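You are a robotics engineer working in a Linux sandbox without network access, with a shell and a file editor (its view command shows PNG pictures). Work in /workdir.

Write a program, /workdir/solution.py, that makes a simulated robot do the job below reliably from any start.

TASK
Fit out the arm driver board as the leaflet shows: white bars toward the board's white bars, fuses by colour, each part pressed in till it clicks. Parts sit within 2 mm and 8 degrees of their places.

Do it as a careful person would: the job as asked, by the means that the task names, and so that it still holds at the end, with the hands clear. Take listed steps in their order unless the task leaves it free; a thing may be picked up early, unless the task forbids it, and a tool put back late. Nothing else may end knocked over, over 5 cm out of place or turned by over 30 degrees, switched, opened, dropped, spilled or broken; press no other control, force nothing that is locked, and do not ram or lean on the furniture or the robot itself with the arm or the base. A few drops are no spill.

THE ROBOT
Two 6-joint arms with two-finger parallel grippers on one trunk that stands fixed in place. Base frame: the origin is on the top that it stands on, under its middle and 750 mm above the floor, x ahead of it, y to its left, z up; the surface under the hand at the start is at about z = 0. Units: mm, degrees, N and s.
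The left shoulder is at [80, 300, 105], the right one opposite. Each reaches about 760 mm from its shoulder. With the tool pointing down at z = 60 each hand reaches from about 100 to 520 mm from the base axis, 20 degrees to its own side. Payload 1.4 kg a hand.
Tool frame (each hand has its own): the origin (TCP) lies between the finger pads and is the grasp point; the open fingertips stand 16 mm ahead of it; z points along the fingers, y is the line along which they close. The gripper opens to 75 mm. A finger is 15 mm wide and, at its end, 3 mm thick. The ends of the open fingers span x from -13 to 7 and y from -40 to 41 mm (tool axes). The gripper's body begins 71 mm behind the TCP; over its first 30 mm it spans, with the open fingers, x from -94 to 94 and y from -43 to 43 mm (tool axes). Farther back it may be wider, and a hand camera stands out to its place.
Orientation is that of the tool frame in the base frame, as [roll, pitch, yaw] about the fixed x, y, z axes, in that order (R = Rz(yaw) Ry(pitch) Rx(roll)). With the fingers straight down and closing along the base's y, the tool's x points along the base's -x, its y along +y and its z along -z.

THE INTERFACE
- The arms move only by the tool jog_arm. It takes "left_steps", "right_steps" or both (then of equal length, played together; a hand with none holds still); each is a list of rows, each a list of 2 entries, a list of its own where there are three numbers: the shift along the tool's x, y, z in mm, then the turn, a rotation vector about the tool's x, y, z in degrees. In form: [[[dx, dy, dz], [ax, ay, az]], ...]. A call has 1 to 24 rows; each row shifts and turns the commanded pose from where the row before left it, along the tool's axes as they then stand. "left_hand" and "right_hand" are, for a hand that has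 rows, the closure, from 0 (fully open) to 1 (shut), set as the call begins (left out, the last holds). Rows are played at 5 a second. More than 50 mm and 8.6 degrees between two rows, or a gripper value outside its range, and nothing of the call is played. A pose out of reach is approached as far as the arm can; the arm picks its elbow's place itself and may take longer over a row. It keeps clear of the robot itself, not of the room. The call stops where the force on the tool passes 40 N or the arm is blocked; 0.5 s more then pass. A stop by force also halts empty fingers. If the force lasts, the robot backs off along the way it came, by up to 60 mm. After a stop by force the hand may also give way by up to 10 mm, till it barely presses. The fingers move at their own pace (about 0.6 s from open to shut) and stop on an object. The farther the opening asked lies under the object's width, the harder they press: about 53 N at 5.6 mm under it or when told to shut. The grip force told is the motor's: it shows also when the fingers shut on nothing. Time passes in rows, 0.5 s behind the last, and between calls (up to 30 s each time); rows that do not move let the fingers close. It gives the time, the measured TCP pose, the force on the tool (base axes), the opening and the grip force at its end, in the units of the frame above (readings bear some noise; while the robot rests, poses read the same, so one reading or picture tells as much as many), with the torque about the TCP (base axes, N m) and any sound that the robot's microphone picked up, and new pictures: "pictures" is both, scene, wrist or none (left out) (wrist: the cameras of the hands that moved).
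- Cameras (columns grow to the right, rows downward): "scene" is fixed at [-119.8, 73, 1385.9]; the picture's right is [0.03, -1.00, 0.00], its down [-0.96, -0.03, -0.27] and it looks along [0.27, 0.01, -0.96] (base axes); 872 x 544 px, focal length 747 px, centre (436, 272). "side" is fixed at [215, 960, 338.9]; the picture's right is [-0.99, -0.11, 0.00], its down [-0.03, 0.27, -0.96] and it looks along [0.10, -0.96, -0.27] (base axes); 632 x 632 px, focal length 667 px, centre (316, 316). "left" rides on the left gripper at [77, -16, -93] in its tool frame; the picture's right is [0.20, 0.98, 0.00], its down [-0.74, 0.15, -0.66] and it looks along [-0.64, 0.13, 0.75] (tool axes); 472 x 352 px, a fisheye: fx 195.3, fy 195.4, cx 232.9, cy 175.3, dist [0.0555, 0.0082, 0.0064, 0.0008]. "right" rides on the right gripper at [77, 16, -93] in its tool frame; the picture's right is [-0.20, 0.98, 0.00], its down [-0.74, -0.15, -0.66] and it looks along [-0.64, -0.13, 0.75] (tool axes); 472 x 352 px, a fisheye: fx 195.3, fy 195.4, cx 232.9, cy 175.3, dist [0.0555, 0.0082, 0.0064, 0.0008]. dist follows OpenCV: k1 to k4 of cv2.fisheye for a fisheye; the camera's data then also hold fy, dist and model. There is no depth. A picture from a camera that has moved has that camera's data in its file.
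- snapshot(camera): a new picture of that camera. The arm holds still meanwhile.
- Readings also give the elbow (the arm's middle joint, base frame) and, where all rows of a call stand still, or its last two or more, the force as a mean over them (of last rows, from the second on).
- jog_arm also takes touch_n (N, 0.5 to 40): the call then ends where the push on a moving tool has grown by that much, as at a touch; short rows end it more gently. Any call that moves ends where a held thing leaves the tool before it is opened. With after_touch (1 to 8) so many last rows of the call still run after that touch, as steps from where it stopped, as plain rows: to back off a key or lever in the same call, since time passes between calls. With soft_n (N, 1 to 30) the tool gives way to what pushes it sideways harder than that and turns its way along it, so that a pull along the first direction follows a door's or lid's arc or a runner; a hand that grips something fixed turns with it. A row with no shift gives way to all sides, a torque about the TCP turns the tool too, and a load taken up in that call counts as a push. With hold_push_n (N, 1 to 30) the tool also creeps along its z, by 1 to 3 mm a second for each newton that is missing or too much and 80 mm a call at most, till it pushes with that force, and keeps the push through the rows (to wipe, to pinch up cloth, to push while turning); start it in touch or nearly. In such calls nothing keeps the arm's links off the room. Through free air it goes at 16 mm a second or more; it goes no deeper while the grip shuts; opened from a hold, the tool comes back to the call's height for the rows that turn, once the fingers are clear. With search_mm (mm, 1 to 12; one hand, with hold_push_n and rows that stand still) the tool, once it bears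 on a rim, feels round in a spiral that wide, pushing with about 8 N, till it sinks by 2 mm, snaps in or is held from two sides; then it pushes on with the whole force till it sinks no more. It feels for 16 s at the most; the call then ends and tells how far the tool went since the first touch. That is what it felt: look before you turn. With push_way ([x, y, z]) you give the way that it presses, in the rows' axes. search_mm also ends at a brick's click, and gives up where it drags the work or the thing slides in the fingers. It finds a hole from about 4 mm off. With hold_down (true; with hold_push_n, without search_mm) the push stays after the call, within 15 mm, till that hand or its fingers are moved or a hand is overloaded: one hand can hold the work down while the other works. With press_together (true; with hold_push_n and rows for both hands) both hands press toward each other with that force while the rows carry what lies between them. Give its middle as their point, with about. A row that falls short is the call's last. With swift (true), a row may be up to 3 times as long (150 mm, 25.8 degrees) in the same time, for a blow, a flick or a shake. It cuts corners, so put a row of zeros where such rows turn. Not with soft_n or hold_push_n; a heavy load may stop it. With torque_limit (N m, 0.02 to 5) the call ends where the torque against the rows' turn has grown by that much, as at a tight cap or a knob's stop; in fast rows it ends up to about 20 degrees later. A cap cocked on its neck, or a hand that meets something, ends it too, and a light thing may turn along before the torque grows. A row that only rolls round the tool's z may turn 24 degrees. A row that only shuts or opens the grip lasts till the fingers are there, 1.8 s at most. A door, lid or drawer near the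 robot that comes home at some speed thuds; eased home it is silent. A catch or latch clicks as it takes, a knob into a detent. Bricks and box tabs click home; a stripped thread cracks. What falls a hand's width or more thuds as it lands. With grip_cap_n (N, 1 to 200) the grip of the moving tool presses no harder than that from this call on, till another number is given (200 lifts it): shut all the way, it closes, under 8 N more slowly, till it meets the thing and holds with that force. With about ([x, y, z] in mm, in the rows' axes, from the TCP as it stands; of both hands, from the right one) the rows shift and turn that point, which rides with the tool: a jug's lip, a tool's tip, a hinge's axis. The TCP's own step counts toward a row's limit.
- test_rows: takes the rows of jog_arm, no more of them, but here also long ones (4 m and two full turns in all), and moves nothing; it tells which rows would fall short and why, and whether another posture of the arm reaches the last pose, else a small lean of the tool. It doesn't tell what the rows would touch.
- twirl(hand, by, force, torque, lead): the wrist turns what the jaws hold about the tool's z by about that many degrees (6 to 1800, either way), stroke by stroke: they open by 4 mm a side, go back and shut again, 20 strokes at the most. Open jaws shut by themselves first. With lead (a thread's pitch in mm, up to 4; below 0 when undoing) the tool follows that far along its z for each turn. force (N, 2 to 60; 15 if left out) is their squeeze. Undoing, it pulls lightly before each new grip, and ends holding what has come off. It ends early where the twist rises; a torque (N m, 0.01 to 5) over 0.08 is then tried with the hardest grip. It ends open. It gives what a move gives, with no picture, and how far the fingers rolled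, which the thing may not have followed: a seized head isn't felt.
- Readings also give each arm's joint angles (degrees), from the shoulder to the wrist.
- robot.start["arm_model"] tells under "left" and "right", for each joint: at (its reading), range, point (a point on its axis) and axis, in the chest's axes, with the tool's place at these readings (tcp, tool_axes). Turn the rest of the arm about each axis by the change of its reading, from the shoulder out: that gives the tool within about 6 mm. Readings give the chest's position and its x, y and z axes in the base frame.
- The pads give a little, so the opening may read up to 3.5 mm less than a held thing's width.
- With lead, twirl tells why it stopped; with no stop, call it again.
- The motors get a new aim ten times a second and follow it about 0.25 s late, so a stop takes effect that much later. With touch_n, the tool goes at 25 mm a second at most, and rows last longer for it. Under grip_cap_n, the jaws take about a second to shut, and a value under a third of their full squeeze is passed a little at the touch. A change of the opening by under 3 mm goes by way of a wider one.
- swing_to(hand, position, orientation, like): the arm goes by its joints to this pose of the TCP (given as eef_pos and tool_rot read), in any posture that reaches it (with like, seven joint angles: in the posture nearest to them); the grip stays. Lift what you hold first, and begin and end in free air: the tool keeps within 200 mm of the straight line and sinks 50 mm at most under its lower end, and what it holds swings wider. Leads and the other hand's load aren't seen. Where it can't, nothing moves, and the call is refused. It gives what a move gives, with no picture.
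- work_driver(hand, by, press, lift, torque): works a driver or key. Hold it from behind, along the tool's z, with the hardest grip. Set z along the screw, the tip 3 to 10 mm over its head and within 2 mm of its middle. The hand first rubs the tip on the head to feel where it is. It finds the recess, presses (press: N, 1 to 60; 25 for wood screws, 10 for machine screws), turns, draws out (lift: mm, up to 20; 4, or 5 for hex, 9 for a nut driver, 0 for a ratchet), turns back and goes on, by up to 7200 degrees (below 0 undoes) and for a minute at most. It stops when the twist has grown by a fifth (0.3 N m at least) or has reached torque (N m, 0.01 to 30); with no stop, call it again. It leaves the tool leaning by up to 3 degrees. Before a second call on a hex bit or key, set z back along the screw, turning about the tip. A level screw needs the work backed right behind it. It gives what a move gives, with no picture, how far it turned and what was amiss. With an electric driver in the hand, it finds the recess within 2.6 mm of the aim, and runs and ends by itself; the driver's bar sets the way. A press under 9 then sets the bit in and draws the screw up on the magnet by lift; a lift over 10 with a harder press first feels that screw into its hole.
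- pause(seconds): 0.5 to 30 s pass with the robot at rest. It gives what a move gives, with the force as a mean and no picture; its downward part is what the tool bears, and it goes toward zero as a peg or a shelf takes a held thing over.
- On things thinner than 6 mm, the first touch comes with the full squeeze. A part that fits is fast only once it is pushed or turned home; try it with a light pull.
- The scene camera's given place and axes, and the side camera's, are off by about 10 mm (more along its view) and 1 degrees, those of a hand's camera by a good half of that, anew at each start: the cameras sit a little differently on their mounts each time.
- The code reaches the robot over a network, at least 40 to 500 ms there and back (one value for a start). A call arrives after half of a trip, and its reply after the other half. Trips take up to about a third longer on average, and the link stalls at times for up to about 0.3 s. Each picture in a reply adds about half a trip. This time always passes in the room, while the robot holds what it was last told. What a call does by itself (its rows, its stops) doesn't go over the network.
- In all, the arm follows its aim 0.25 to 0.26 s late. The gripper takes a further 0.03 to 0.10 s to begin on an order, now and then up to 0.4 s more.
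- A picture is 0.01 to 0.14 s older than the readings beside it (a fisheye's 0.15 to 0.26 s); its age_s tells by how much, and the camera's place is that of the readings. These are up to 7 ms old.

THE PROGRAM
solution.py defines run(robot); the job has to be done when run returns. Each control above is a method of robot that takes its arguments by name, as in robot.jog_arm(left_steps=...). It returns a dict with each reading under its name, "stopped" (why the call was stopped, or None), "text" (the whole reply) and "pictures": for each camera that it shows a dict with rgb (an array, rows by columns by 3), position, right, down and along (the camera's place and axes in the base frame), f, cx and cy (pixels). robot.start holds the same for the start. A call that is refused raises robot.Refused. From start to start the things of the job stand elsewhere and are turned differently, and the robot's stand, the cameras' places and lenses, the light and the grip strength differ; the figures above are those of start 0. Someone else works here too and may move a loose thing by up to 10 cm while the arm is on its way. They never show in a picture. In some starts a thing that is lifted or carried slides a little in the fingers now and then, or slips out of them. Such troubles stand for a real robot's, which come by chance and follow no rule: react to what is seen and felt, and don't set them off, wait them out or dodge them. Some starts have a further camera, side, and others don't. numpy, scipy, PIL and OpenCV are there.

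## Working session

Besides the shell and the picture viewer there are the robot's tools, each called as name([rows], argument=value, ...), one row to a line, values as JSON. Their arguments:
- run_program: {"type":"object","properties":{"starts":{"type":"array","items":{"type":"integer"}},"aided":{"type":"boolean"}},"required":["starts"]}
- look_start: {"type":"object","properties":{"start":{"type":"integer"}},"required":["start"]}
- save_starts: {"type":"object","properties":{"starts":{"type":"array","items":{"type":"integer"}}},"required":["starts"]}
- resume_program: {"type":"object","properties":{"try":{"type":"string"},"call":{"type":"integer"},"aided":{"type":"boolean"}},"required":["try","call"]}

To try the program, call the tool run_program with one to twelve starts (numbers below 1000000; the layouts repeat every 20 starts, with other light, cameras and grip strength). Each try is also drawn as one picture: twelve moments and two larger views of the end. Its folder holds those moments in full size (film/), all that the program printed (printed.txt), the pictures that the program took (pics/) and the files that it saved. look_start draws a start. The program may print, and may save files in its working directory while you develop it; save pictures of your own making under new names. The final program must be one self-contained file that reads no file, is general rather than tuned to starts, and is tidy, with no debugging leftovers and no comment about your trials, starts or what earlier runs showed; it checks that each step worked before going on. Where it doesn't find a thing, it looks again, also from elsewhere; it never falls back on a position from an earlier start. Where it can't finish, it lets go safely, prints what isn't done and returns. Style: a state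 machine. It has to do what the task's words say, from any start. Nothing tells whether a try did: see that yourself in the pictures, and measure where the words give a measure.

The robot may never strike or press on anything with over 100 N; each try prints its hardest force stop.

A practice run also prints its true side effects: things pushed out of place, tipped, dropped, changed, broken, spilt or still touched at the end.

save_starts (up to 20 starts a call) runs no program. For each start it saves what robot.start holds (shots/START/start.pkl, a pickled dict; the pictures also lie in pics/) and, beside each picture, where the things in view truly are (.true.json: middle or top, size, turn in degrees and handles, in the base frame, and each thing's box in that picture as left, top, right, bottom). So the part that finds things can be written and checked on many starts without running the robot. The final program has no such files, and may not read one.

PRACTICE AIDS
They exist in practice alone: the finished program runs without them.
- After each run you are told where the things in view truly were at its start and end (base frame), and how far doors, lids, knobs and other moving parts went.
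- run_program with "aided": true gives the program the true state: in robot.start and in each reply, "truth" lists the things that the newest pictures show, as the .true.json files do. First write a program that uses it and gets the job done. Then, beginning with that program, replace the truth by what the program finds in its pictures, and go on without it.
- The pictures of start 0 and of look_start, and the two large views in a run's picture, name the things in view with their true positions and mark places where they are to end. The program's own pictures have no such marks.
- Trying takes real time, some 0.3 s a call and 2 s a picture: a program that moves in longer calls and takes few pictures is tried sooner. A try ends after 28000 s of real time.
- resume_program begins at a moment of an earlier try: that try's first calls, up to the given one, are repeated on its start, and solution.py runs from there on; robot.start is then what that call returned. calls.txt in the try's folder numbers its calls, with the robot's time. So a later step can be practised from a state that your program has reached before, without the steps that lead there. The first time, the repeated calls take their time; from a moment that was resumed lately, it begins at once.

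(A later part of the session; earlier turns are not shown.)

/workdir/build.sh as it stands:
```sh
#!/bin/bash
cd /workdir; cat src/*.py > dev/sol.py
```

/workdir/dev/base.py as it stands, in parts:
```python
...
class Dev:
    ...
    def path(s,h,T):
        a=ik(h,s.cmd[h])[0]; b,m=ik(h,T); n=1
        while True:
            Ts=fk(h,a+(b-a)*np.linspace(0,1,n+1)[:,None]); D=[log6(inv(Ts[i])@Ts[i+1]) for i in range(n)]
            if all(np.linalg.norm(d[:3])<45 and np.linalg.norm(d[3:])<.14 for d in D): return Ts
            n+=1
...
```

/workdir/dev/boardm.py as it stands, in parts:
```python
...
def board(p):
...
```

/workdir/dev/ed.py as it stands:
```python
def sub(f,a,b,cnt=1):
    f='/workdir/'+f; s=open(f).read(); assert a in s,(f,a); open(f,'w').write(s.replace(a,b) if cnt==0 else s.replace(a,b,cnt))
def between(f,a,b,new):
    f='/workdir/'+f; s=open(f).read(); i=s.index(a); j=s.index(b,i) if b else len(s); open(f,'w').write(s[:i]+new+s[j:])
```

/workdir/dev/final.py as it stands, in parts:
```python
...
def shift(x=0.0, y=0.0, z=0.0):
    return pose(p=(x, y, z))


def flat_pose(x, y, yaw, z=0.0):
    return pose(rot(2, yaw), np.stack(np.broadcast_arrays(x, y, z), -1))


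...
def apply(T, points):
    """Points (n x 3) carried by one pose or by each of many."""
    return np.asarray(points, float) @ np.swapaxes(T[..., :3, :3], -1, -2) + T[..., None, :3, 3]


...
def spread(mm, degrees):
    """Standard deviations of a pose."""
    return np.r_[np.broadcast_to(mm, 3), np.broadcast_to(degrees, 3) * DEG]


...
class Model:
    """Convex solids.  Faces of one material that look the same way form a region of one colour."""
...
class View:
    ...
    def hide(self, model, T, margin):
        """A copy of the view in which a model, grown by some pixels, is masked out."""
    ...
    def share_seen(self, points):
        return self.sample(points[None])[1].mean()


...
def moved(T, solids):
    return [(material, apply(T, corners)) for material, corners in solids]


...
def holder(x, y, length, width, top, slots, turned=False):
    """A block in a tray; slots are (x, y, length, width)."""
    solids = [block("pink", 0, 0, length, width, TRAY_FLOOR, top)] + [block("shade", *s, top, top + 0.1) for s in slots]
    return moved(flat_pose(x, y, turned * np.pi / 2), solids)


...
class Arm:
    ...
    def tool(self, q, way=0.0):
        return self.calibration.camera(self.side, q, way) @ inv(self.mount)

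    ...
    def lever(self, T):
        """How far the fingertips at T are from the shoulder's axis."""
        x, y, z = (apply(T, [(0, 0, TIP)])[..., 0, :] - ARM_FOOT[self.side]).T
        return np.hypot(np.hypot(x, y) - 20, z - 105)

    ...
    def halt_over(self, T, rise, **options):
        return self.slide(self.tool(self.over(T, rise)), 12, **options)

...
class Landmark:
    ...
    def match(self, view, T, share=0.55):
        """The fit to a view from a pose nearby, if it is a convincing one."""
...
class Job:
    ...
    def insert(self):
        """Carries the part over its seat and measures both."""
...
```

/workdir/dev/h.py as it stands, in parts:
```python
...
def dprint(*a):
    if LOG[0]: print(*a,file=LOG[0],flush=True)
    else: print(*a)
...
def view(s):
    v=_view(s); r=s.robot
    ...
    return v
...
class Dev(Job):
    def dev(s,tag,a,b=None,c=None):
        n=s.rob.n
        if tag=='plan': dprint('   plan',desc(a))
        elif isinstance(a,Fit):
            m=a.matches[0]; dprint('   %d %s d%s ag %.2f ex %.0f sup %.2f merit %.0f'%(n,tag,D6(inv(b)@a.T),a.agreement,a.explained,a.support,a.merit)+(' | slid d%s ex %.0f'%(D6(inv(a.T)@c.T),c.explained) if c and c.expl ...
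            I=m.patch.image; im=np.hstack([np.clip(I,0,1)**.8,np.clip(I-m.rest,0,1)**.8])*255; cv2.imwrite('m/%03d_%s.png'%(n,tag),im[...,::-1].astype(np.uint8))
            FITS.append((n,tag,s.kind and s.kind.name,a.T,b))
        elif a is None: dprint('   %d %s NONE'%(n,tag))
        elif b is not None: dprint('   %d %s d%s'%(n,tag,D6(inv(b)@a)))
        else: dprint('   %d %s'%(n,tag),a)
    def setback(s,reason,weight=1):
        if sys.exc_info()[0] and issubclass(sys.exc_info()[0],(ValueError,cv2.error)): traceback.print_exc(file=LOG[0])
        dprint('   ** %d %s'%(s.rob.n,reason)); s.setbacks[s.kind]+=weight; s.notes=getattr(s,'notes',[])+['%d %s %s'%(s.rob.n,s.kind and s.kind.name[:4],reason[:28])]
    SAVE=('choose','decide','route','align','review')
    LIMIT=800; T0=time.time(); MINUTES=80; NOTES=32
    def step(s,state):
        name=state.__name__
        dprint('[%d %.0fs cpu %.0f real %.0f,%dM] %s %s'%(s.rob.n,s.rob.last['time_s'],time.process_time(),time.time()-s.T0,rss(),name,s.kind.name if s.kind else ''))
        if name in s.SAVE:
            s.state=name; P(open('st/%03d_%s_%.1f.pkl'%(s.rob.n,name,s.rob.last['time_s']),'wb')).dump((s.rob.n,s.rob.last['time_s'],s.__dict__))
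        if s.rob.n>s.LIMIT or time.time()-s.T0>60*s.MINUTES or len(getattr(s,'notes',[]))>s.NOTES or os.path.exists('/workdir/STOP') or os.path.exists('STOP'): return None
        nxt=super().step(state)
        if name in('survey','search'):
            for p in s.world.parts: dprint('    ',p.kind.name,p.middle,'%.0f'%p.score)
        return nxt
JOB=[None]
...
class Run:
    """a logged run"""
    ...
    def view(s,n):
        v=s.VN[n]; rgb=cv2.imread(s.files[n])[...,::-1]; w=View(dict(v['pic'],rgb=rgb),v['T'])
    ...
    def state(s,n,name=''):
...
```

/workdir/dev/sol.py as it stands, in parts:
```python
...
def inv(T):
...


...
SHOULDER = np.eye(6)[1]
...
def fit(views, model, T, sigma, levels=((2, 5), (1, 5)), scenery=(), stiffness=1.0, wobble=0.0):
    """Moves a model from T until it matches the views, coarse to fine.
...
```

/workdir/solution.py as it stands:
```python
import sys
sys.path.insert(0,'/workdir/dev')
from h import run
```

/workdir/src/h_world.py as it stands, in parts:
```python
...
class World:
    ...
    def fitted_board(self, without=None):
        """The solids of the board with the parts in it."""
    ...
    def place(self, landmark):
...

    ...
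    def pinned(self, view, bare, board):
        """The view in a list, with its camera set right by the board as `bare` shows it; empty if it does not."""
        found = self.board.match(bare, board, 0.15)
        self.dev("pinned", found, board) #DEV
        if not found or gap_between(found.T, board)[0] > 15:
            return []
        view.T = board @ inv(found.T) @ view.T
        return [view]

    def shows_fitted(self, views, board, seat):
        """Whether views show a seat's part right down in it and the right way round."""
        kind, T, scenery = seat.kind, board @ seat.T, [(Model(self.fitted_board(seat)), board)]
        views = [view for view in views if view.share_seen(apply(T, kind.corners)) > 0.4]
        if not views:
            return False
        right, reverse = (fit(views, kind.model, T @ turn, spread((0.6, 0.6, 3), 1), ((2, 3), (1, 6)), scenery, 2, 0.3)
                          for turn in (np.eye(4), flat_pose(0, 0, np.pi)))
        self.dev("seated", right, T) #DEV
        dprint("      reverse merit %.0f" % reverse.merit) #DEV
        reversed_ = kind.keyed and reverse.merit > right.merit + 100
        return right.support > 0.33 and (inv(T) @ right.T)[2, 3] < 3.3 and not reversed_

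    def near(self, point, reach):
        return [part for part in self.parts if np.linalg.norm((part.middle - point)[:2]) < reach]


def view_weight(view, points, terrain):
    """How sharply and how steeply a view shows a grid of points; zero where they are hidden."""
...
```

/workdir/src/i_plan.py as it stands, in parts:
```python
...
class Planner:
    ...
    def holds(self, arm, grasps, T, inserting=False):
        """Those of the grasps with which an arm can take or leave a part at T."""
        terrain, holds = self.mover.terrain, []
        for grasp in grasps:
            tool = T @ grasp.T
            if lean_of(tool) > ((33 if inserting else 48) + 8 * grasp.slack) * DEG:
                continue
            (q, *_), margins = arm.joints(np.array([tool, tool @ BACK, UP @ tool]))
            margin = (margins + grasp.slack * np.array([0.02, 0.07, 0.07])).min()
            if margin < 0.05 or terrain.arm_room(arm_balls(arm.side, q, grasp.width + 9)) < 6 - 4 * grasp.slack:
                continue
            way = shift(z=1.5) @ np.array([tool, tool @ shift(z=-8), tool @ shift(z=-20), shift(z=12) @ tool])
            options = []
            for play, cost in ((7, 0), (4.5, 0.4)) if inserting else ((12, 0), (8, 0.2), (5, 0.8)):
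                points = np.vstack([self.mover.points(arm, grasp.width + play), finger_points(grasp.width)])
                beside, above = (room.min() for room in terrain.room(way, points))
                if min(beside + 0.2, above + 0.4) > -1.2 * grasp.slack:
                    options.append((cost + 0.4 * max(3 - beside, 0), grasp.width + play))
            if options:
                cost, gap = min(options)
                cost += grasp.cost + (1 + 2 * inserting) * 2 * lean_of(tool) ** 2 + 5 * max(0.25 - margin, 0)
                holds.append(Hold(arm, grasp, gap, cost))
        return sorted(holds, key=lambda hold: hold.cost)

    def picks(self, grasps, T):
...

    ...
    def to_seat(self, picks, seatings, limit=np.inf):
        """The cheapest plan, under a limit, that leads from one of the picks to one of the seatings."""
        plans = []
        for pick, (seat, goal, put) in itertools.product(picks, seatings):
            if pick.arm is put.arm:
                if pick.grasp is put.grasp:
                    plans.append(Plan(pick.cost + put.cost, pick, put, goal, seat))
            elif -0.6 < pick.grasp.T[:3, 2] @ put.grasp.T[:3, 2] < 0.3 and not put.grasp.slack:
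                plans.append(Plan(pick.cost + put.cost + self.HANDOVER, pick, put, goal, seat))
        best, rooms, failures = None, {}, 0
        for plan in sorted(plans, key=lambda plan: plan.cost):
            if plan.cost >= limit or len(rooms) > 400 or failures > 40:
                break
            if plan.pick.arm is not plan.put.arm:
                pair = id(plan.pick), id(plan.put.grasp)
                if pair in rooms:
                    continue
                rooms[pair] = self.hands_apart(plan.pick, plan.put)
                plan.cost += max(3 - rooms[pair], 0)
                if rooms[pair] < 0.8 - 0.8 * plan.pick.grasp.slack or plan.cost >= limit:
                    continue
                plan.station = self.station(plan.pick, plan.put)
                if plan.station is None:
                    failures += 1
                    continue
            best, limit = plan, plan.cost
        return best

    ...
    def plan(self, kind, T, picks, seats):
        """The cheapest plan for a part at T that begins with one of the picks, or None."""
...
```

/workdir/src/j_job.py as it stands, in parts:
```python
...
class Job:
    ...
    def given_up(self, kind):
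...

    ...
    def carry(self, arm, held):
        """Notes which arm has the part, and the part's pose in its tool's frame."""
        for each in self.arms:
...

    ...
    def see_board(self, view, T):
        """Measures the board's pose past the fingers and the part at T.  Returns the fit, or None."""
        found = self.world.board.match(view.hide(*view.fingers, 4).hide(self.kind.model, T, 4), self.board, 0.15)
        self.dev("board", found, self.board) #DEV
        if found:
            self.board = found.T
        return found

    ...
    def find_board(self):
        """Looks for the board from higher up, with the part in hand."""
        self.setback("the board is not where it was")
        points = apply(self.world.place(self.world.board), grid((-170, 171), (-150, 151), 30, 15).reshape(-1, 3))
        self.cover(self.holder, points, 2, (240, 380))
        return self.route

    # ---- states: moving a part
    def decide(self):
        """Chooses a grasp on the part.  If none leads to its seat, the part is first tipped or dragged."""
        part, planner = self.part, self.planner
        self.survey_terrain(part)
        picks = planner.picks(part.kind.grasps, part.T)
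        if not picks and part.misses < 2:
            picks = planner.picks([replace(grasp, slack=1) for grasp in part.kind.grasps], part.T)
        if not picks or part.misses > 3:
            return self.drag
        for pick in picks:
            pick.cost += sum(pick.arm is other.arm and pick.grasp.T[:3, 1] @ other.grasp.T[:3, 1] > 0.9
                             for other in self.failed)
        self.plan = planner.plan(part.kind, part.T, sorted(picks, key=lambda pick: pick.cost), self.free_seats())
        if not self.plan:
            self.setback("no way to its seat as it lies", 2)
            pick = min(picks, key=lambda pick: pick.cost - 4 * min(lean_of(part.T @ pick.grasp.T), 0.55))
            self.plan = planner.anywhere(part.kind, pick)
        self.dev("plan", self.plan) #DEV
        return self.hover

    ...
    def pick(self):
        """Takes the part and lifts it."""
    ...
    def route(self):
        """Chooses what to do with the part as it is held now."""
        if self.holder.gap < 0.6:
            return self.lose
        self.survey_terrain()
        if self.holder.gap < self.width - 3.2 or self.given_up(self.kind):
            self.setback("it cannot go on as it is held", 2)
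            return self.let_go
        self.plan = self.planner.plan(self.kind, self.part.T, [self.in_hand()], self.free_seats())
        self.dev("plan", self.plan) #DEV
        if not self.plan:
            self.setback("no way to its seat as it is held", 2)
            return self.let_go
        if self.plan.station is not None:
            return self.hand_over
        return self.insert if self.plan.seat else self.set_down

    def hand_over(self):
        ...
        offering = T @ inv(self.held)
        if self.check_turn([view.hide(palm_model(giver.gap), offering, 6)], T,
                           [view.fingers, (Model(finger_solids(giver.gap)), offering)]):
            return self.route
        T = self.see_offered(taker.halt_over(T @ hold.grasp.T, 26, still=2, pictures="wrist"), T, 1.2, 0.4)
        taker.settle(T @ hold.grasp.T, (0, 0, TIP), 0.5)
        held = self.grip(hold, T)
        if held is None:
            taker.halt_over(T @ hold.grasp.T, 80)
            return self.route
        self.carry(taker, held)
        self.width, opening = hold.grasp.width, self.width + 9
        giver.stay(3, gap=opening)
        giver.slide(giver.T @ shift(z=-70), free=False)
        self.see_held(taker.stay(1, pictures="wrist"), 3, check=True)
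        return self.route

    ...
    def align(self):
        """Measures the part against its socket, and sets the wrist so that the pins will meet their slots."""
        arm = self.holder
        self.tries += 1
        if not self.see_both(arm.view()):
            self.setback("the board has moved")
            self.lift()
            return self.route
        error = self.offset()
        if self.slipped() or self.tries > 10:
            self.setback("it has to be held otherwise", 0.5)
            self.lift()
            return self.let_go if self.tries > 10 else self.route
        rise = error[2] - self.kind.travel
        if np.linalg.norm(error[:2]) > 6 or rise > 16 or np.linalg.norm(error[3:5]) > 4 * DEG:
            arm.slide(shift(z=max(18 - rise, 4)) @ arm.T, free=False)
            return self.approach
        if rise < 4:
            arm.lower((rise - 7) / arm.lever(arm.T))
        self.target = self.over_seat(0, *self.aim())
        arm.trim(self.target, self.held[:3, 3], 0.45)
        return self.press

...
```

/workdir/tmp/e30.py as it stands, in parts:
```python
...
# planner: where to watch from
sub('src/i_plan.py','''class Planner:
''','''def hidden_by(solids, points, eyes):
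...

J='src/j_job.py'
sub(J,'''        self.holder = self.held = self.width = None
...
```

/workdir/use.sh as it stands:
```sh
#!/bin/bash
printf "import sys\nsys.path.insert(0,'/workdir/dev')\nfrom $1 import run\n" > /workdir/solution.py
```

```bash
cd /workdir; awk '/^\[17[0-9] /{f=1} /^\[24[0-9] /{f=0} f' runs/023_start29/dev.txt | cut -c1-170 | grep -v trim | head -70; export OMP_NUM_THREADS=1; python3 - <<'E'
import sys; sys.path.insert(0,'dev')
from h import *
r=Run('023_start29')
for n in (5,179,189,201,212,223):
    k=max(x for x in r.VN if x<=n)
    print(n,[(t['name'][:12],np.round(t['centre']),t.get('tilt'),t.get('turn')) for t in r.VN[k]['truth'] if 'centre' in t and (t['centre'][0]>480 and t['centre'][1]>100 or 'tray' in t['name'])])
E
```

```text
[171 501s cpu 99 real 1071,289M] press driver
   171 aim [-0. -0.] left [ 0.62 -0.43 -0.74]
   ! 172 heard : snap
   172 push offset [-0.47 -0.54 -2.81 -0.31 -1.77  0.82] force [-0.4, -1.5, 19.2]
[173 507s cpu 99 real 1090,289M] release driver
   175 pinned d[-0.31  2.39  0.28  0.02 -0.04 -0.19] ag 0.64 ex 5732 sup 0.47 merit 10511
   176 pinned d[-0.96  0.4  -0.1  -0.09  0.16  0.5 ] ag 0.75 ex 9786 sup 0.63 merit 18782
   176 seated d[ 0.22  0.12  0.7   0.57 -1.81  0.46] ag 0.81 ex 648 sup 0.70 merit 1362
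      reverse merit -8
[176 512s cpu 100 real 1101,289M] choose driver
[176 512s cpu 100 real 1101,289M] locate driver
   measure driver [545.28 246.94  13.75] sup 0.73 merit 1307 col 0.24 tilt 1 rivals 0
[180 532s cpu 102 real 1130,290M] decide driver
[180 532s cpu 102 real 1131,290M] drag driver
   ** 180 it cannot be taken where it lies
[187 547s cpu 102 real 1153,290M] locate driver
   measure driver [549.72 270.86  12.95] sup 0.62 merit 875 col 0.21 tilt 105 rivals 0
[190 556s cpu 103 real 1169,290M] decide driver
[190 556s cpu 103 real 1169,290M] drag driver
   ** 190 it cannot be taken where it lies
[199 576s cpu 104 real 1195,290M] locate driver
   measure driver [552.23 278.81  11.7 ] sup 0.69 merit 851 col 0.19 tilt 107 rivals 1
   measure driver [551.71 279.47  13.  ] sup 0.60 merit 859 col 0.21 tilt 106 rivals 0
[202 587s cpu 106 real 1216,290M] decide driver
[202 587s cpu 106 real 1216,290M] drag driver
   ** 202 it cannot be taken where it lies
[210 605s cpu 106 real 1241,290M] locate driver
   measure driver [557.41 278.32  11.68] sup 0.79 merit 1186 col 0.29 tilt 106 rivals 1
   measure driver [557.5  277.95  11.86] sup 0.68 merit 1130 col 0.21 tilt 106 rivals 0
[213 616s cpu 110 real 1269,290M] decide driver
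[213 616s cpu 110 real 1269,290M] drag driver
   ** 213 it cannot be taken where it lies
[220 631s cpu 110 real 1292,290M] locate driver
   measure driver [534.38 287.96  15.88] sup 0.61 merit 863 col 0.12 tilt 105 rivals 0
[223 642s cpu 111 real 1311,290M] decide driver
   plan 4.4 hand[ 178. -112.  217.] | l w26 g12 c0.8 p[ 0. -9.  6.] z[0.  0.9 0.5] | r w16 g7 c0.6 p[ 2.  4. 32.] z[ 0.  0. -1.]
[223 642s cpu 112 real 1311,290M] hover driver
   224 hover d[ 0.13  0.28  0.32 -0.68 -1.01 -0.6 ] ag 0.66 ex 463 sup 0.77 merit 1091
      twins [1087.   65.  193.  383.  126.   89.  -54.  120.]
[224 648s cpu 112 real 1320,290M] pick driver
   230 at d[ 0.13 -1.11 -0.33  0.5  -0.    0.09]
   231 grip gap 24.9 of 25.9
   232 held d[-0.22  0.7   0.11 -0.67  0.15  0.03] ag 0.74 ex 418 sup 0.70 merit 946
      twins [ 940. -231.   88.   17.]
[232 659s cpu 112 real 1344,290M] route driver
   plan 3.6 hand[ 241. -112.  202.] | l w26 g0 c0.0 p[  0. -10.   6.] z[-0.   0.9  0.5] | r w16 g7 c0.6 p[ 2.  4. 32.] z[ 0.  0. -1.]
[232 659s cpu 113 real 1344,290M] hand_over driver
   234 held d[ 0.04 -0.21 -0.22 -0.18 -0.06 -0.09] ag 0.76 ex 404 sup 0.56 merit 724
      twins [735.  83. -33.  16.]
   235 offered d[-0.79 -0.28 -0.1   2.69 -1.02  2.4 ] ag 0.78 ex 503 sup 0.62 merit 930
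      twins [ 798. -191.  -70.  242.]
   236 offered d[-1.17 -1.66  0.11  0.7   0.5  -1.92] ag 0.73 ex 385 sup 0.60 merit 798
   240 at d[ 1.21 -1.63  0.06  0.34  0.92  0.53]
   241 grip gap 16.1 of 16.0
   244 held d[-1.08 -0.83 -1.89 -0.68  3.6   0.07] ag 0.79 ex 630 sup 0.67 merit 1207 | slid d[ 0.5  -0.1   0.24 -0.29 -0.93 -0.15] ex 691
      twins [1221. -444. -477.  606. -161. -414. -453.  -81.]
5 [('purple drive', array([549., 245.,  14.]), 0, None), ('modules tray', array([345., 300.,  21.]), 0, None)]
179 [('purple drive', array([549., 245.,  14.]), 0, None)]
189 [('purple drive', array([554., 270.,  12.]), 106, None)]
201 [('purple drive', array([555., 278.,  12.]), 106, None)]
212 [('purple drive', array([561., 277.,  12.]), 106, None)]
223 [('purple drive', array([538., 287.,  16.]), 105, None)]
```

```bash
cd /workdir; cat src/f_find.py; cat dev/ed.py fin.py
```

```text
# ------------------------------------------------------------- finding things

def likeness(tones, colour):
    """From 0 to 1: whether tones could be those of a colour, in other light or somewhat washed out."""
    wanted = tone(np.asarray(colour, np.float32))
    hue, seen = wanted[..., 1:], tones[..., 1:]
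    strength = np.linalg.norm(hue, axis=-1)
    share = np.clip((seen * hue).sum(-1) / (strength ** 2 + 1e-4), 0.55, 1.6)
    tolerance = 0.03 + 0.14 * strength + 0.025 * np.exp(-wanted[..., 0])
    tint = ((seen - share[..., None] * hue) ** 2).sum(-1) / tolerance ** 2
    light = np.maximum(abs(tones[..., 0] - wanted[..., 0]) - 0.25, 0) / 0.25
    return np.exp(-(tint + light ** 2) / 2)


def evidence(image, inks, behind=()):
    """For each ink from -1 to 1: how much more the pixels look like it than like the ground or what is behind.

    Grey is taken for shadow where it is wide, and for slate under a sheen where it is narrow.
    """
    tones = tone(image)
    like = {name: likeness(tones, np.array(PAINT[name]) / 255) for name in {*inks, "table", "tray", "shadow"}}
    narrow = np.clip(4 * cv2.morphologyEx(tones[..., 0], cv2.MORPH_BLACKHAT, np.ones((13, 13))) - 1, 0, 1)
    like["slate"] = np.maximum(like.get("slate", 0), narrow)
    ground = np.max([like[name] for name in ("table", "tray", "shadow")], 0) * (1 - narrow)
    ground = np.max([ground] + [likeness(tones, colour) for colour in behind], 0)
    return np.stack([like[ink] - ground for ink in inks], -1).astype(np.float32)


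def grid(x, y, cell, z=0.0):
    """Points of a rectangle, rows along y and columns along x."""
    return np.stack(np.broadcast_arrays(*np.meshgrid(np.arange(*x, cell), np.arange(*y, cell)), z), -1).astype(float)


class Landmark:
    """A large thing with a flat pattern: the board, a tray or the leaflet."""

    CELL = 4

    def __init__(self, name, solids, inks, height):
        self.name, self.model, self.inks, self.height = name, Model(solids), inks, height
        self.keys = np.array([corners.mean(0) for material, corners in solids if material.split(":")[0] in inks])
        self.reach = int(np.linalg.norm(self.model.points[:, :2], axis=1).max() / self.CELL + 1) * self.CELL
        plan = np.zeros((2 * self.reach + 1,) * 2, np.uint8)
        for material, corners in sorted(solids, key=lambda solid: solid[1][:, 2].max()):
            ink = material.split(":")[0]
            outline = cv2.convexHull((corners[:, :2] + self.reach).round().astype(np.int32))
            cv2.fillConvexPoly(plan, outline, inks.index(ink) + 1 if ink in inks else 0)
        self.plan = smooth(np.eye(len(inks) + 1, dtype=np.float32)[plan][..., 1:], 2.5)

    def pattern(self, yaw):
        size = 2 * self.reach // self.CELL + 1
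        turn = rot(2, yaw)[:2, :2] / self.CELL
        return cv2.warpAffine(self.plan, np.c_[turn, size // 2 - turn @ (self.reach, self.reach)], (size, size))

    def search(self, view, x, y, yaws, plane=np.eye(4)):
        """The best score of the pattern within a rectangle of a plane, and the pose that has it."""
        points = grid((x[0] - self.reach, x[1] + self.reach + 1), (y[0] - self.reach, y[1] + self.reach + 1),
                      self.CELL, self.height)
        colours, valid = view.sample(apply(plane, points))
        marks = evidence(colours, self.inks) * valid[..., None]
        best = -1, None
        for yaw in yaws:
            pattern = self.pattern(yaw)
            scores = cv2.matchTemplate(marks, pattern, cv2.TM_CCORR) / pattern.sum()
            row, column = np.unravel_index(scores.argmax(), scores.shape)
            if scores[row, column] > best[0]:
                best = scores[row, column], plane @ flat_pose(x[0] + column * self.CELL, y[0] + row * self.CELL, yaw)
        return best

    def sharp_share(self, view, T):
        """The share of the pattern that a view shows, from near enough and steeply enough."""
        keys = apply(T, self.keys)
        sight = view.T[:3, 3] - keys
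        distance = np.linalg.norm(sight, axis=1)
        return (view.sample(keys[None])[1][0] & (distance < 420) & (sight @ T[:3, 2] > 0.4 * distance)).mean()

    def match(self, view, T, share=0.55):
        """The fit to a view from a pose nearby, if it is a convincing one."""
        if self.sharp_share(view, T) < share:
            return None
        best = fit([view], self.model, T, spread(4, 1.5), ((2, 5), (1, 4)), stiffness=3)
        if best.agreement < 0.6 or gap_between(T, best.T)[0] > 3:
            wide = fit([view], self.model, T, spread(20, 8), ((6, 8), (3, 8), (2, 4), (1, 4)), stiffness=3)
            best = max(best, wide, key=lambda found: found.agreement)
        distance, angle = gap_between(T, best.T)
        convincing = best.agreement > 0.38 and best.agreement + best.share > 0.45
        convincing |= best.agreement > 0.3 and distance < 4 and angle < 2 * DEG and share < 0.5
        return best if convincing and self.sharp_share(view, best.T) >= share else None

    def find(self, view, T):
        """Looks for the landmark at T and then around there, or anywhere if T is None."""
        if T is None:
            area = (120, 520), (-650, 550)
        elif self.sharp_share(view, T) < 0.55:
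            return None
        elif match := self.match(view, T):
            return match
        else:
            area = T[:2, 3:] + (-140, 140)
        score, found = self.search(view, *area, np.arange(0, 360, 6) * DEG)
        return self.match(view, found) if score > 0.15 else None


def find_leaflet(views):
    """The pose of the leaflet's lower edge, or None: where the views agree on its pattern of green."""
    cell, best = 6, (0.45, None)
    sheet, band = grid((-210, 210), (6, 300), cell), grid((-540, 640), (6, 300), cell)
    pattern = np.any([(abs(sheet[..., :2] - (x, y)) < (length / 2, width / 2)).all(-1)
                      for x, y, length, width in LEAFLET_PICTURES], 0).astype(np.float32)
    greens = [np.clip(tone(view.image) @ np.float32((0, -0.87, 0.5)), 0, 0.2) for view in views]
    for x in range(420, 600, 6):
        edge = flat_pose(x, 0, -90 * DEG)
        green, valid = map(np.array, zip(*(view.sample(apply(edge @ LEAFLET_SLOPE, band), image)
                                           for view, image in zip(views, greens))))
        mean = ((green * valid).sum(0) / (valid.sum(0) + 1)).astype(np.float32)
        scores = cv2.matchTemplate(mean, pattern, cv2.TM_CCOEFF_NORMED)[0]
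        if scores.max() > best[0]:
            best = scores.max(), edge @ shift(-330 + cell * scores.argmax())
    return best[1]


def sphere(count):
    """Evenly spread directions."""
    z, angle = 1 - (2 * np.arange(count) + 1) / count, 2.39996 * np.arange(count)
    return np.c_[np.sqrt(1 - z * z) * np.cos(angle), np.sqrt(1 - z * z) * np.sin(angle), z]


def turns(ups, count):
    """Rotations that bring each of a thing's directions `ups` to the top, at evenly spread yaws."""
    level = np.array([Rotation.align_vectors([(0, 0, 1)], [up])[0].as_matrix() for up in ups])
    return (rot(2, np.arange(count) * 2 * np.pi / count)[:, None] @ level).reshape(-1, 3, 3)


class Looks:
    """A part as dots of ink seen from many directions, to try thousands of poses quickly."""

    DIRECTIONS, DOTS = sphere(200), 200

    def __init__(self, solids, inks):
        self.inks, corners = inks, np.vstack([corners for _, corners in solids])
        self.centre, radius = (corners.min(0) + corners.max(0)) / 2, np.linalg.norm(np.ptp(corners, axis=0)) / 2
        self.corners = corners[ConvexHull(corners).vertices]
        self.dots, self.dot_inks, self.areas, self.radius = [], [], [], radius
        planes = [hull_planes(corners) for _, corners in solids]
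        names = np.array([inks.index(material.split(":")[0]) for material, _ in solids])
        k = np.arange(1200) + 0.5
        plate = radius * np.sqrt(k / len(k))[:, None] * np.c_[np.cos(2.39996 * k), np.sin(2.39996 * k), 0 * k]
        for direction, R in zip(self.DIRECTIONS, turns(self.DIRECTIONS, 1)):
            feet, heights = self.centre + plate @ R, []
            for faces in planes:
                slope = faces[:, :3] @ direction + 1e-9
                levels = -(feet @ faces[:, :3].T + faces[:, 3]) / slope
                top = levels[:, slope > 0].min(1)
                heights.append(np.where(top > levels[:, slope < 0].max(1), top, -np.inf))
            top = np.max(heights, 0)
            hits = np.flatnonzero(np.isfinite(top))
            chosen = hits[np.linspace(0, len(hits) - 1, self.DOTS).astype(int)]
            self.dots.append(feet[chosen] + top[chosen, None] * direction)
            self.dot_inks.append(names[np.argmax(heights, 0)[chosen]])
            self.areas.append(np.pi * radius ** 2 * len(hits) / len(k))
        self.dots, self.dot_inks, self.areas = map(np.array, (self.dots, self.dot_inks, self.areas))

    def lying(self, R, spot):
        """Poses with the middle over a spot and the lowest corner at its height."""
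        places = spot - R @ self.centre
        places[:, 2] = spot[..., 2] - (R[:, 2] @ self.corners.T).min(1)
        return pose(R, places)

    def marks(self, view, spot, reach, scenery):
        """The evidence for each ink around a spot."""
        patch = Patch(view, spot + (self.radius + reach) * sphere(20), 2)
        marks = evidence(patch.image, self.inks, patch.backdrops(scenery)) * patch.valid[..., None]
        return patch, np.pad(smooth(marks, 0.8), ((1, 1), (1, 1), (0, 0)))

    def scores(self, marked, poses, shifts):
        """For each pose and each shift of it: the evidence under its dots, in mm2 and in the mean over the views."""
        total, weights, middle = 0, 0, apply(poses, [self.centre]).mean((0, 1))
        for patch, marks in marked:
            view = patch.view
            direction = ((apply(inv(poses), [view.T[:3, 3]])[:, 0] - self.centre) @ self.DIRECTIONS.T).argmax(1)
            at = view.pixels(apply(poses, self.dots[direction])) - patch.low + 1.5
            moves = np.rint(view.pixels(middle + shifts) - view.pixels(middle)).astype(np.int32)
            column = np.clip(at[..., :1].astype(np.int32) + moves[:, 0], 0, marks.shape[1] - 1)
            row = np.clip(at[..., 1:].astype(np.int32) + moves[:, 1], 0, marks.shape[0] - 1)
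            found = marks.ravel()[(row * marks.shape[1] + column) * marks.shape[2] + self.dot_inks[direction][..., None]]
            weight = 1 / np.linalg.norm(view.T[:3, 3] - middle)
            total, weights = total + weight * found.mean(1) * self.areas[direction][:, None], weights + weight
        return total / weights

    def colour_share(self, views, T, scenery):
        """From -1 to 1: how well the views show the part's colours at a pose."""
        marked = [self.marks(view, apply(T, [self.centre])[0], 2, scenery) for view in views]
        return self.scores(marked, T[None], np.zeros((1, 3))).item() / self.areas.mean()

    def climb(self, marked, poses, shifts, keep):
        """The best few poses, each at its best shift, and their scores."""
        scores = np.vstack([self.scores(marked, batch, shifts) for batch in np.array_split(poses, len(poses) // 40 + 1)])
        order = np.argsort(-scores.max(1))[:keep]
        return pose(p=shifts[scores[order].argmax(1)]) @ poses[order], scores[order].max(1)

    def search(self, marked, poses, reach):
        """Distinct poses that suit the evidence, the best first."""
        steps = np.arange(-reach, reach + 1, 4)
        poses = self.climb(marked, poses, np.array(list(itertools.product(steps, steps, [0]))), 24)[0]
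        about = shift(*self.centre)
        for mm, degrees in ((2, 9), (1, 4.5)):
            nudges = about @ exp6(np.c_[np.zeros((7, 3)), np.vstack([np.zeros(3), np.eye(3), -np.eye(3)]) * degrees * DEG])
            shifts = mm * np.array(list(itertools.product((-1, 0, 1), repeat=3)))
            poses, scores = zip(*(self.climb(marked, T @ nudges @ inv(about), shifts, 1) for T in poses))
            poses, scores = np.vstack(poses), np.hstack(scores)
        distinct = []
        for T in poses[np.argsort(-scores)][:(scores > 0.75 * scores.max()).sum() or 1]:
            if all(gap_between(T, known)[1] > 25 * DEG for known in distinct):
                distinct.append(T)
        return distinct
def sub(f,a,b,cnt=1):
    f='/workdir/'+f; s=open(f).read(); assert a in s,(f,a); open(f,'w').write(s.replace(a,b) if cnt==0 else s.replace(a,b,cnt))
def between(f,a,b,new):
    f='/workdir/'+f; s=open(f).read(); i=s.index(a); j=s.index(b,i) if b else len(s); open(f,'w').write(s[:i]+new+s[j:])
"""makes the self-contained solution from src/"""
import glob,re,ast,builtins,sys
text=''.join(open(f).read().rstrip('\n')+'\n' for f in sorted(glob.glob('/workdir/src/*.py')))
text=''.join(l for l in text.splitlines(True) if not l.rstrip().endswith('#DEV'))
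text=re.sub(r'\n+(# -{10,} [^\n]*\n)\n*',r'\n\n\n\1\n',text)
assert 'dprint' not in text and '.dev(' not in text
tree=ast.parse(text)
bound=set(dir(builtins))
for n in ast.walk(tree):
    if isinstance(n,(ast.FunctionDef,ast.ClassDef)): bound.add(n.name)
    elif isinstance(n,ast.Name) and not isinstance(n.ctx,ast.Load): bound.add(n.id)
    elif isinstance(n,ast.arg): bound.add(n.arg)
    elif isinstance(n,ast.alias): bound.add((n.asname or n.name).split('.')[0])
    elif isinstance(n,ast.ExceptHandler) and n.name: bound.add(n.name)
loads={n.id for n in ast.walk(tree) if isinstance(n,ast.Name) and isinstance(n.ctx,ast.Load)}
attrs={n.attr for n in ast.walk(tree) if isinstance(n,ast.Attribute) and isinstance(n.ctx,ast.Load)}
print('undefined',loads-bound)
defs={n.name for n in ast.walk(tree) if isinstance(n,(ast.FunctionDef,ast.ClassDef))}
stores={n.id for n in ast.walk(tree) if isinstance(n,ast.Name) and isinstance(n.ctx,ast.Store)}|{n.attr for n in ast.walk(tree) if isinstance(n,ast.Attribute) and isinstance(n.ctx,ast.Store)}
print('unused',(defs|stores)-loads-attrs)
selfs={n.attr for n in ast.walk(tree) if isinstance(n,ast.Attribute) and isinstance(n.ctx,ast.Load) and isinstance(n.value,ast.Name) and n.value.id=='self'}
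print('no such attribute',selfs-defs-stores)
print(len(text.splitlines()),'lines; long',[i+1 for i,l in enumerate(text.splitlines()) if len(l)>130])
open('/workdir/dev/final.py','w').write(text)
if sys.argv[1:]: open('/workdir/solution.py','w').write(text)
```

```bash
cd /workdir; PYTHONPATH=dev python3 - <<'E'
from ed import *
J='src/j_job.py'; W='src/h_world.py'; P='src/i_plan.py'
sub(J,'self.board, 0.15)','self.board, 0.05)')
sub(W,'self.board.match(bare, board, 0.15)','self.board.match(bare, board, 0.05)')
sub(J,'if self.holder.gap < self.width - 3.2 or self.given_up(self.kind):','if self.holder.gap < self.width - 3.2 or self.tries > 10 or self.given_up(self.kind):')
sub(J,'            return self.let_go if self.tries > 10 else self.route\n','            return self.route\n')
sub(J,'''            taker.halt_over(T @ hold.grasp.T, 80)
            return self.route
        self.carry(taker, held)
        self.width, opening = hold.grasp.width, self.width + 9
''','''            self.tries += 4
            taker.halt_over(T @ hold.grasp.T, 80)
            return self.route
        self.carry(taker, held)
        self.width, opening, self.tries = hold.grasp.width, self.width + 9, 0
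''')
sub(J,'''        if not picks or part.misses > 3:
''','''        if not picks or part.misses > (3 if part.kind.keyed else max(3.5 - picks[0].cost, 0)):
''')
sub(P,'''                plan.cost += max(3 - rooms[pair], 0)
                if rooms[pair] < 0.8 - 0.8 * plan.pick.grasp.slack or plan.cost >= limit:''','''                plan.cost += 1.5 * max(3 - rooms[pair], 0)
                if rooms[pair] < 1.4 - 0.6 * plan.pick.grasp.slack or plan.cost >= limit:''')
sub(P,'''            way = shift(z=1.5) @ np.array([tool, tool @ shift(z=-8), tool @ shift(z=-20), shift(z=12) @ tool])
''','''            halt = arm.tool(q - SHOULDER * 4 / arm.lever(tool))
            way = shift(z=1.5) @ np.array([tool, halt, tool @ shift(z=-8), tool @ shift(z=-20), shift(z=12) @ tool])
''')
between(W,'    def shows_fitted(','    def near(','''    def shows_fitted(self, views, board, seat):
        """Whether views show a seat's socket to be filled, with its part right down and the right way round."""
        kind, T, socket, rest = seat.kind, board @ seat.T, [], []
        views = [view for view in views if view.share_seen(apply(T, kind.corners)) > 0.4]
        if not views:
            return False
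        for solid in moved(inv(seat.T), self.fitted_board(seat)):
            (socket if np.ptp(solid[1]) < 60 and np.linalg.norm(solid[1].mean(0)[:2]) < 12 else rest).append(solid)
        filled, empty = (fit(views, Model(solids), T, spread(0.6, 1), ((1, 5),), [(Model(rest), T)], 2, 0.3)
                         for solids in (socket + kind.solids, socket))
        right, reverse = (fit(views, kind.model, T @ turn, spread((0.6, 0.6, 3), 1), ((2, 3), (1, 6)),
                              [(Model(rest + socket), T)], 2, 0.3) for turn in (np.eye(4), flat_pose(0, 0, np.pi)))
        self.dev("seated", right, T) #DEV
        dprint("      reverse merit %.0f filled %.0f" % (reverse.merit, filled.merit - empty.merit)) #DEV
        reversed_ = kind.keyed and reverse.merit > right.merit + 100
        return filled.merit > empty.merit + 50 and (inv(T) @ right.T)[2, 3] < 3.3 and not reversed_

''')
E
./build.sh; export OMP_NUM_THREADS=1 OPENBLAS_NUM_THREADS=1; cat > tmp/e3.py <<'E'
import sys; sys.path.insert(0,'dev')
from h import *
r=Run('023_start35'); job=r.state(586,'review'); w=job.world; board=w.place(w.board); JOB[0]=None
for ns,seats in (((588,589),w.seats),((590,591),w.seats[8:9]),((592,593),w.seats[8:9])):
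    vs=[r.view(k) for k in ns]; vs=[v.hide(*v.fingers,4) for v in vs]; views=[p for v in vs for p in w.pinned(v,v,board)]
    print([w.shows_fitted(views,board,s) for s in seats])
E
python3 tmp/e3.py; cat tmp/p.py | head -40
```

```text
      reverse merit -776 filled 2102
      reverse merit -611 filled 3593
      reverse merit 131 filled 1923
      reverse merit 110 filled 2031
      reverse merit 133 filled 2090
      reverse merit 278 filled 1827
      reverse merit 436 filled 346
      reverse merit 306 filled 364
      reverse merit 222 filled 314
      reverse merit 473 filled 898
      reverse merit 540 filled 921
      reverse merit 679 filled 1701
      reverse merit 310 filled 1424
[True, True, True, True, True, True, True, True, True, True, True, True, True]
      reverse merit 247 filled 350
[True]
      reverse merit 189 filled 257
[True]
import sys; sys.path.insert(0,'/workdir/dev')
from h import *
import json
def desc(p):
    if p is None: return 'NONE'
    h=lambda x:'%s w%.0f g%.0f c%.1f'%(x.arm.side[0],x.grasp.width,x.gap-x.grasp.width,x.cost)
    return '%.1f %s | %s | %s'%(p.cost,'hand%s'%p.station[:3,3].round() if p.station is not None else 'seat' if p.seat else 'down%s'%p.goal[:2,3].round(),h(p.pick),h(p.put))
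def truth(s):
    T={}
    for f in glob.glob(f'/workdir/shots/{s}/pics/*.true.json'):
        d=json.load(open(f)); d=d if isinstance(d,list) else d.get('things',d)
        for t in d: T[(t['name'],tuple(t.get('centre',())))]=t
    return [t for t in T.values() if 'yaw' in t]
def scene(s):
    class FR: start=pickle.load(open(f'/workdir/shots/{s}/start.pkl','rb'))
    cal=Calibration({k:given_mount(FR.start,k) for k in SIDES}); W=World(cal); P={}; mv=Mover(FR,cal); W.leaflet=None; tt=truth(s)
    for t in tt:
        T=flat_pose(*t['centre'][:2],t['yaw']*DEG)
        if 'board' in t['name'] and 'leaf' not in t['name']: P['board']=T; W.leaflet=flat_pose(520,T[1,3],-90*DEG)
        elif 'tray' in t['name']: P['modules tray' if 'modules' in t['name'] else 'fuse tray']=T
    for n,d in (('modules tray',275),('fuse tray',-275)): P.setdefault(n,flat_pose(360,P['board'][1,3]+d,-90*DEG))
    cal.place=P.get; ter=W.terrain()
    for t in tt:
        k=[k for k in W.kinds if k.name in t['name'].replace('terminal ','') and 'tray' not in t['name'] and 'board' not in t['name']]
        if not k: continue
        k=k[0]; R=rot(2,t['yaw']*DEG)@rot(0,t['tilt']*DEG) if not(k.name=='driver' and 60<t['tilt']<150) else rot(2,t['yaw']*DEG)@rot(1,t['tilt']*DEG)
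        T=pose(R,t['centre']-R@k.centre); T=shift(z=-ter.height(apply(T,k.corners)).min())@T; W.parts.append(Part(k,T,1,True))
    return W,mv
if __name__=='__main__':
  for s in map(int,sys.argv[1:]):
    W,mv=scene(s); pl=Planner(mv,W); out=[]; t00=time.time()
    for seat in W.seats:
        p=[p for p in W.parts if p.kind is seat.kind][0]; mv.terrain=W.terrain(p)
        t0=time.time(); picks=pl.picks(p.kind.grasps,p.T); P=pl.plan(p.kind,p.T,picks,[seat])
        out.append('N' if P is None else ('H' if P.station is not None else 'S' if P.seat else 'D')+'%.0f'%P.cost)
        if P is None or P.cost>7.5: print('  ',s,seat.kind.name[:6],p.middle[:2].round(),'%.0f'%(np.arccos(p.T[2,2])/DEG),len(picks),desc(P),'%.1fs'%(time.time()-t0),flush=True)
        W.parts.remove(p); seat.taken=True; W.model_board()
    print(s,' '.join(out),'%.0fs'%(time.time()-t00),flush=True)
```

```bash
cd /workdir; export OMP_NUM_THREADS=1 OPENBLAS_NUM_THREADS=1; ls shots | tr '\n' ' '; (python3 tmp/p.py 0 1 2 3 4 5 6 7 8 9 > tmp/pa.txt 2>&1 & python3 tmp/p.py 10 11 12 13 14 15 16 17 18 19 > tmp/pb.txt 2>&1; wait); cut -c1-130 tmp/pa.txt tmp/pb.txt
```

```text
0 1 10 11 12 13 14 15 16 17 18 19 2 3 4 5 6 7 8 9    0 driver [536. 371.] 0 0 NONE 0.3s
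0 S2 S1 S0 N S0 S0 H7 H5 H6 S1 S1 S3 D3 27s
1 S0 D4 S0 S1 S1 S1 H7 H5 H5 S0 D4 D3 S1 43s
   2 red fu [ 235. -342.] 87 13 8.0 down[200.  19.] | r w18 g12 c0.4 | r w18 g12 c0.4 9.2s
2 S3 S1 H4 S1 D3 S3 D8 H6 H5 S0 S0 D4 S0 40s
   3 red fu [ 347. -460.] 87 1 7.6 hand[218. 109. 302.] | r w18 g5 c3.0 | l w4 g7 c0.7 0.4s
   3 blue f [ 173. -369.] 87 7 9.3 down[261.  68.] | r w19 g12 c1.0 | r w19 g12 c1.0 12.4s
   3 yellow [ 239. -458.] 87 11 9.5 down[193.  -5.] | r w18 g8 c1.8 | r w18 g12 c0.4 10.5s
3 S0 S0 S0 S1 S3 S3 H8 D9 D9 S1 S0 S1 S1 30s
   4 red fu [ 229. -427.] 87 6 10.1 down[136.  12.] | r w18 g5 c2.4 | r w18 g12 c0.4 7.6s
   4 blue f [ 159. -479.] 87 27 7.7 down[151.  28.] | r w18 g12 c0.2 | r w18 g12 c0.2 12.3s
   4 yellow [ 180. -315.] 87 4 10.9 down[ 185. -114.] | r w19 g12 c1.7 | r w19 g12 c2.0 9.1s
4 D3 S0 S1 S1 S3 S0 D10 D8 D11 S0 S1 S1 S0 39s
   5 driver [287. 304.] 180 27 9.7 hand[ 241. -135.  224.] | l w33 g12 c1.0 | r w16 g7 c3.4 16.6s
   5 red fu [ 206. -288.] 87 0 NONE 0.3s
   5 blue f [ 208. -352.] 87 15 8.1 down[156. -53.] | r w18 g12 c0.4 | r w18 g12 c0.4 9.9s
   5 yellow [ 241. -170.] 87 11 9.3 down[250. -56.] | r w19 g12 c1.0 | r w19 g12 c1.0 8.4s
5 S1 S2 S0 S0 H10 S0 N D8 D9 S0 S0 S1 S1 42s
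   6 red fu [ 177. -291.] 87 3 9.7 down[200. -57.] | r w19 g12 c1.2 | r w19 g12 c1.2 11.4s
6 S2 S0 D3 S2 S0 S3 D10 H6 H5 S0 S0 S3 S0 30s
   7 red fu [ 200. -483.] 87 5 11.0 down[140. -54.] | r w19 g12 c2.5 | r w19 g12 c1.2 8.5s
   7 blue f [ 277. -583.] 87 0 NONE 0.3s
   7 yellow [ 199. -411.] 87 0 NONE 0.3s
7 S3 S0 S0 S1 S2 D3 D11 N N S0 S0 S0 S0 28s
   8 yellow [ 229. -364.] 87 6 8.0 down[136. -40.] | r w18 g12 c0.4 | r w18 g12 c0.4 9.4s
8 S0 S3 D3 S0 S3 S0 H6 H5 D8 S0 S2 S1 S0 25s
   9 red fu [ 252. -339.] 87 15 9.0 down[165.  15.] | r w18 g12 c1.3 | r w18 g12 c0.4 9.9s
   9 yellow [ 223. -188.] 87 4 10.3 down[163.  57.] | r w19 g12 c1.8 | r w19 g12 c1.2 12.2s
9 S0 D4 S2 D7 S1 S1 D9 H5 D10 S0 S4 S1 S1 45s
   10 red fu [ 230. -494.] 87 9 10.1 down[139.  46.] | r w18 g5 c2.4 | r w18 g12 c0.4 9.5s
   10 blue f [ 275. -596.] 87 6 9.7 down[148. -61.] | r w19 g12 c1.2 | r w19 g12 c1.2 9.3s
   10 yellow [ 288. -439.] 87 6 9.3 down[149.  11.] | r w19 g12 c1.0 | r w19 g12 c1.0 8.6s
10 D3 D2 S1 S0 S0 D3 D10 D10 D9 S0 S0 S0 S1 55s
   11 red fu [ 160. -233.] 87 4 9.3 down[197.  13.] | r w19 g12 c1.0 | r w19 g12 c1.0 9.2s
   11 plug [ 494. -302.] 0 2 7.6 down[179.  23.] | r w22 g5 c3.4 | r w22 g12 c1.7 7.2s
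11 D3 S3 S1 D6 S1 D3 D9 H7 H5 D8 S0 S1 S0 42s
12 S1 S1 S1 H4 S1 S1 H5 H7 H5 S1 S0 S0 S0 12s
   13 red fu [ 299. -409.] 87 13 7.7 down[153. -56.] | r w18 g12 c0.2 | r w18 g12 c0.2 11.2s
   13 blue f [ 237. -446.] 87 16 7.9 down[208.  16.] | r w18 g8 c0.4 | r w18 g12 c0.2 8.5s
   13 yellow [ 252. -271.] 87 17 7.9 down[228.  -2.] | r w18 g8 c0.4 | r w18 g12 c0.2 8.2s
13 D2 S2 S1 S1 S1 S3 D8 D8 D8 S0 S0 S1 S2 38s
   14 red fu [ 279. -390.] 87 20 7.7 down[275.   1.] | r w18 g12 c0.2 | r w18 g12 c0.2 11.6s
   14 blue f [ 159. -435.] 87 25 7.7 down[229. -12.] | r w18 g12 c0.2 | r w18 g12 c0.2 11.0s
   14 yellow [ 205. -244.] 131 0 NONE 0.1s
14 S0 S1 S1 S1 S1 S2 D8 D8 N S0 S0 S0 S1 31s
   15 red fu [ 223. -223.] 87 0 NONE 0.3s
   15 yellow [ 169. -175.] 87 26 8.1 down[199.   1.] | r w18 g12 c0.4 | r w18 g12 c0.4 12.6s
15 S1 S2 S0 S1 S1 S1 N H5 D8 S1 S3 S0 S0 20s
   16 blue f [ 272. -287.] 87 17 8.1 down[165.  70.] | r w18 g12 c0.4 | r w18 g12 c0.4 11.3s
   16 yellow [ 247. -159.] 87 17 8.1 down[191.   3.] | r w18 g12 c0.4 | r w18 g12 c0.4 12.8s
16 S0 S1 D3 S1 S2 S1 H5 D8 D8 S0 D2 S1 S0 46s
17 S3 S1 S1 H4 S2 S2 H5 H5 H5 S1 S1 S1 H6 8s
18 S0 D7 D3 S1 S1 D3 H5 H5 H5 S0 S1 S0 S1 33s
   19 red fu [ 173. -359.] 87 9 7.7 down[152. -51.] | r w18 g12 c0.2 | r w18 g12 c0.2 12.4s
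19 D2 S3 S1 S2 S3 S1 D8 H7 H5 S1 S1 S0 S1 25s
```

```bash
cd /workdir; ./build.sh; ./use.sh h; sed -i 's/LIMIT=800; T0=time.time(); MINUTES=80/LIMIT=900; T0=time.time(); MINUTES=85/' dev/h.py; python3 fin.py; rm -f STOP
```

```text
undefined set()
unused {'__init__', '_'}
no such attribute set()
2784 lines; long [1005, 2049, 2099, 2113]
```

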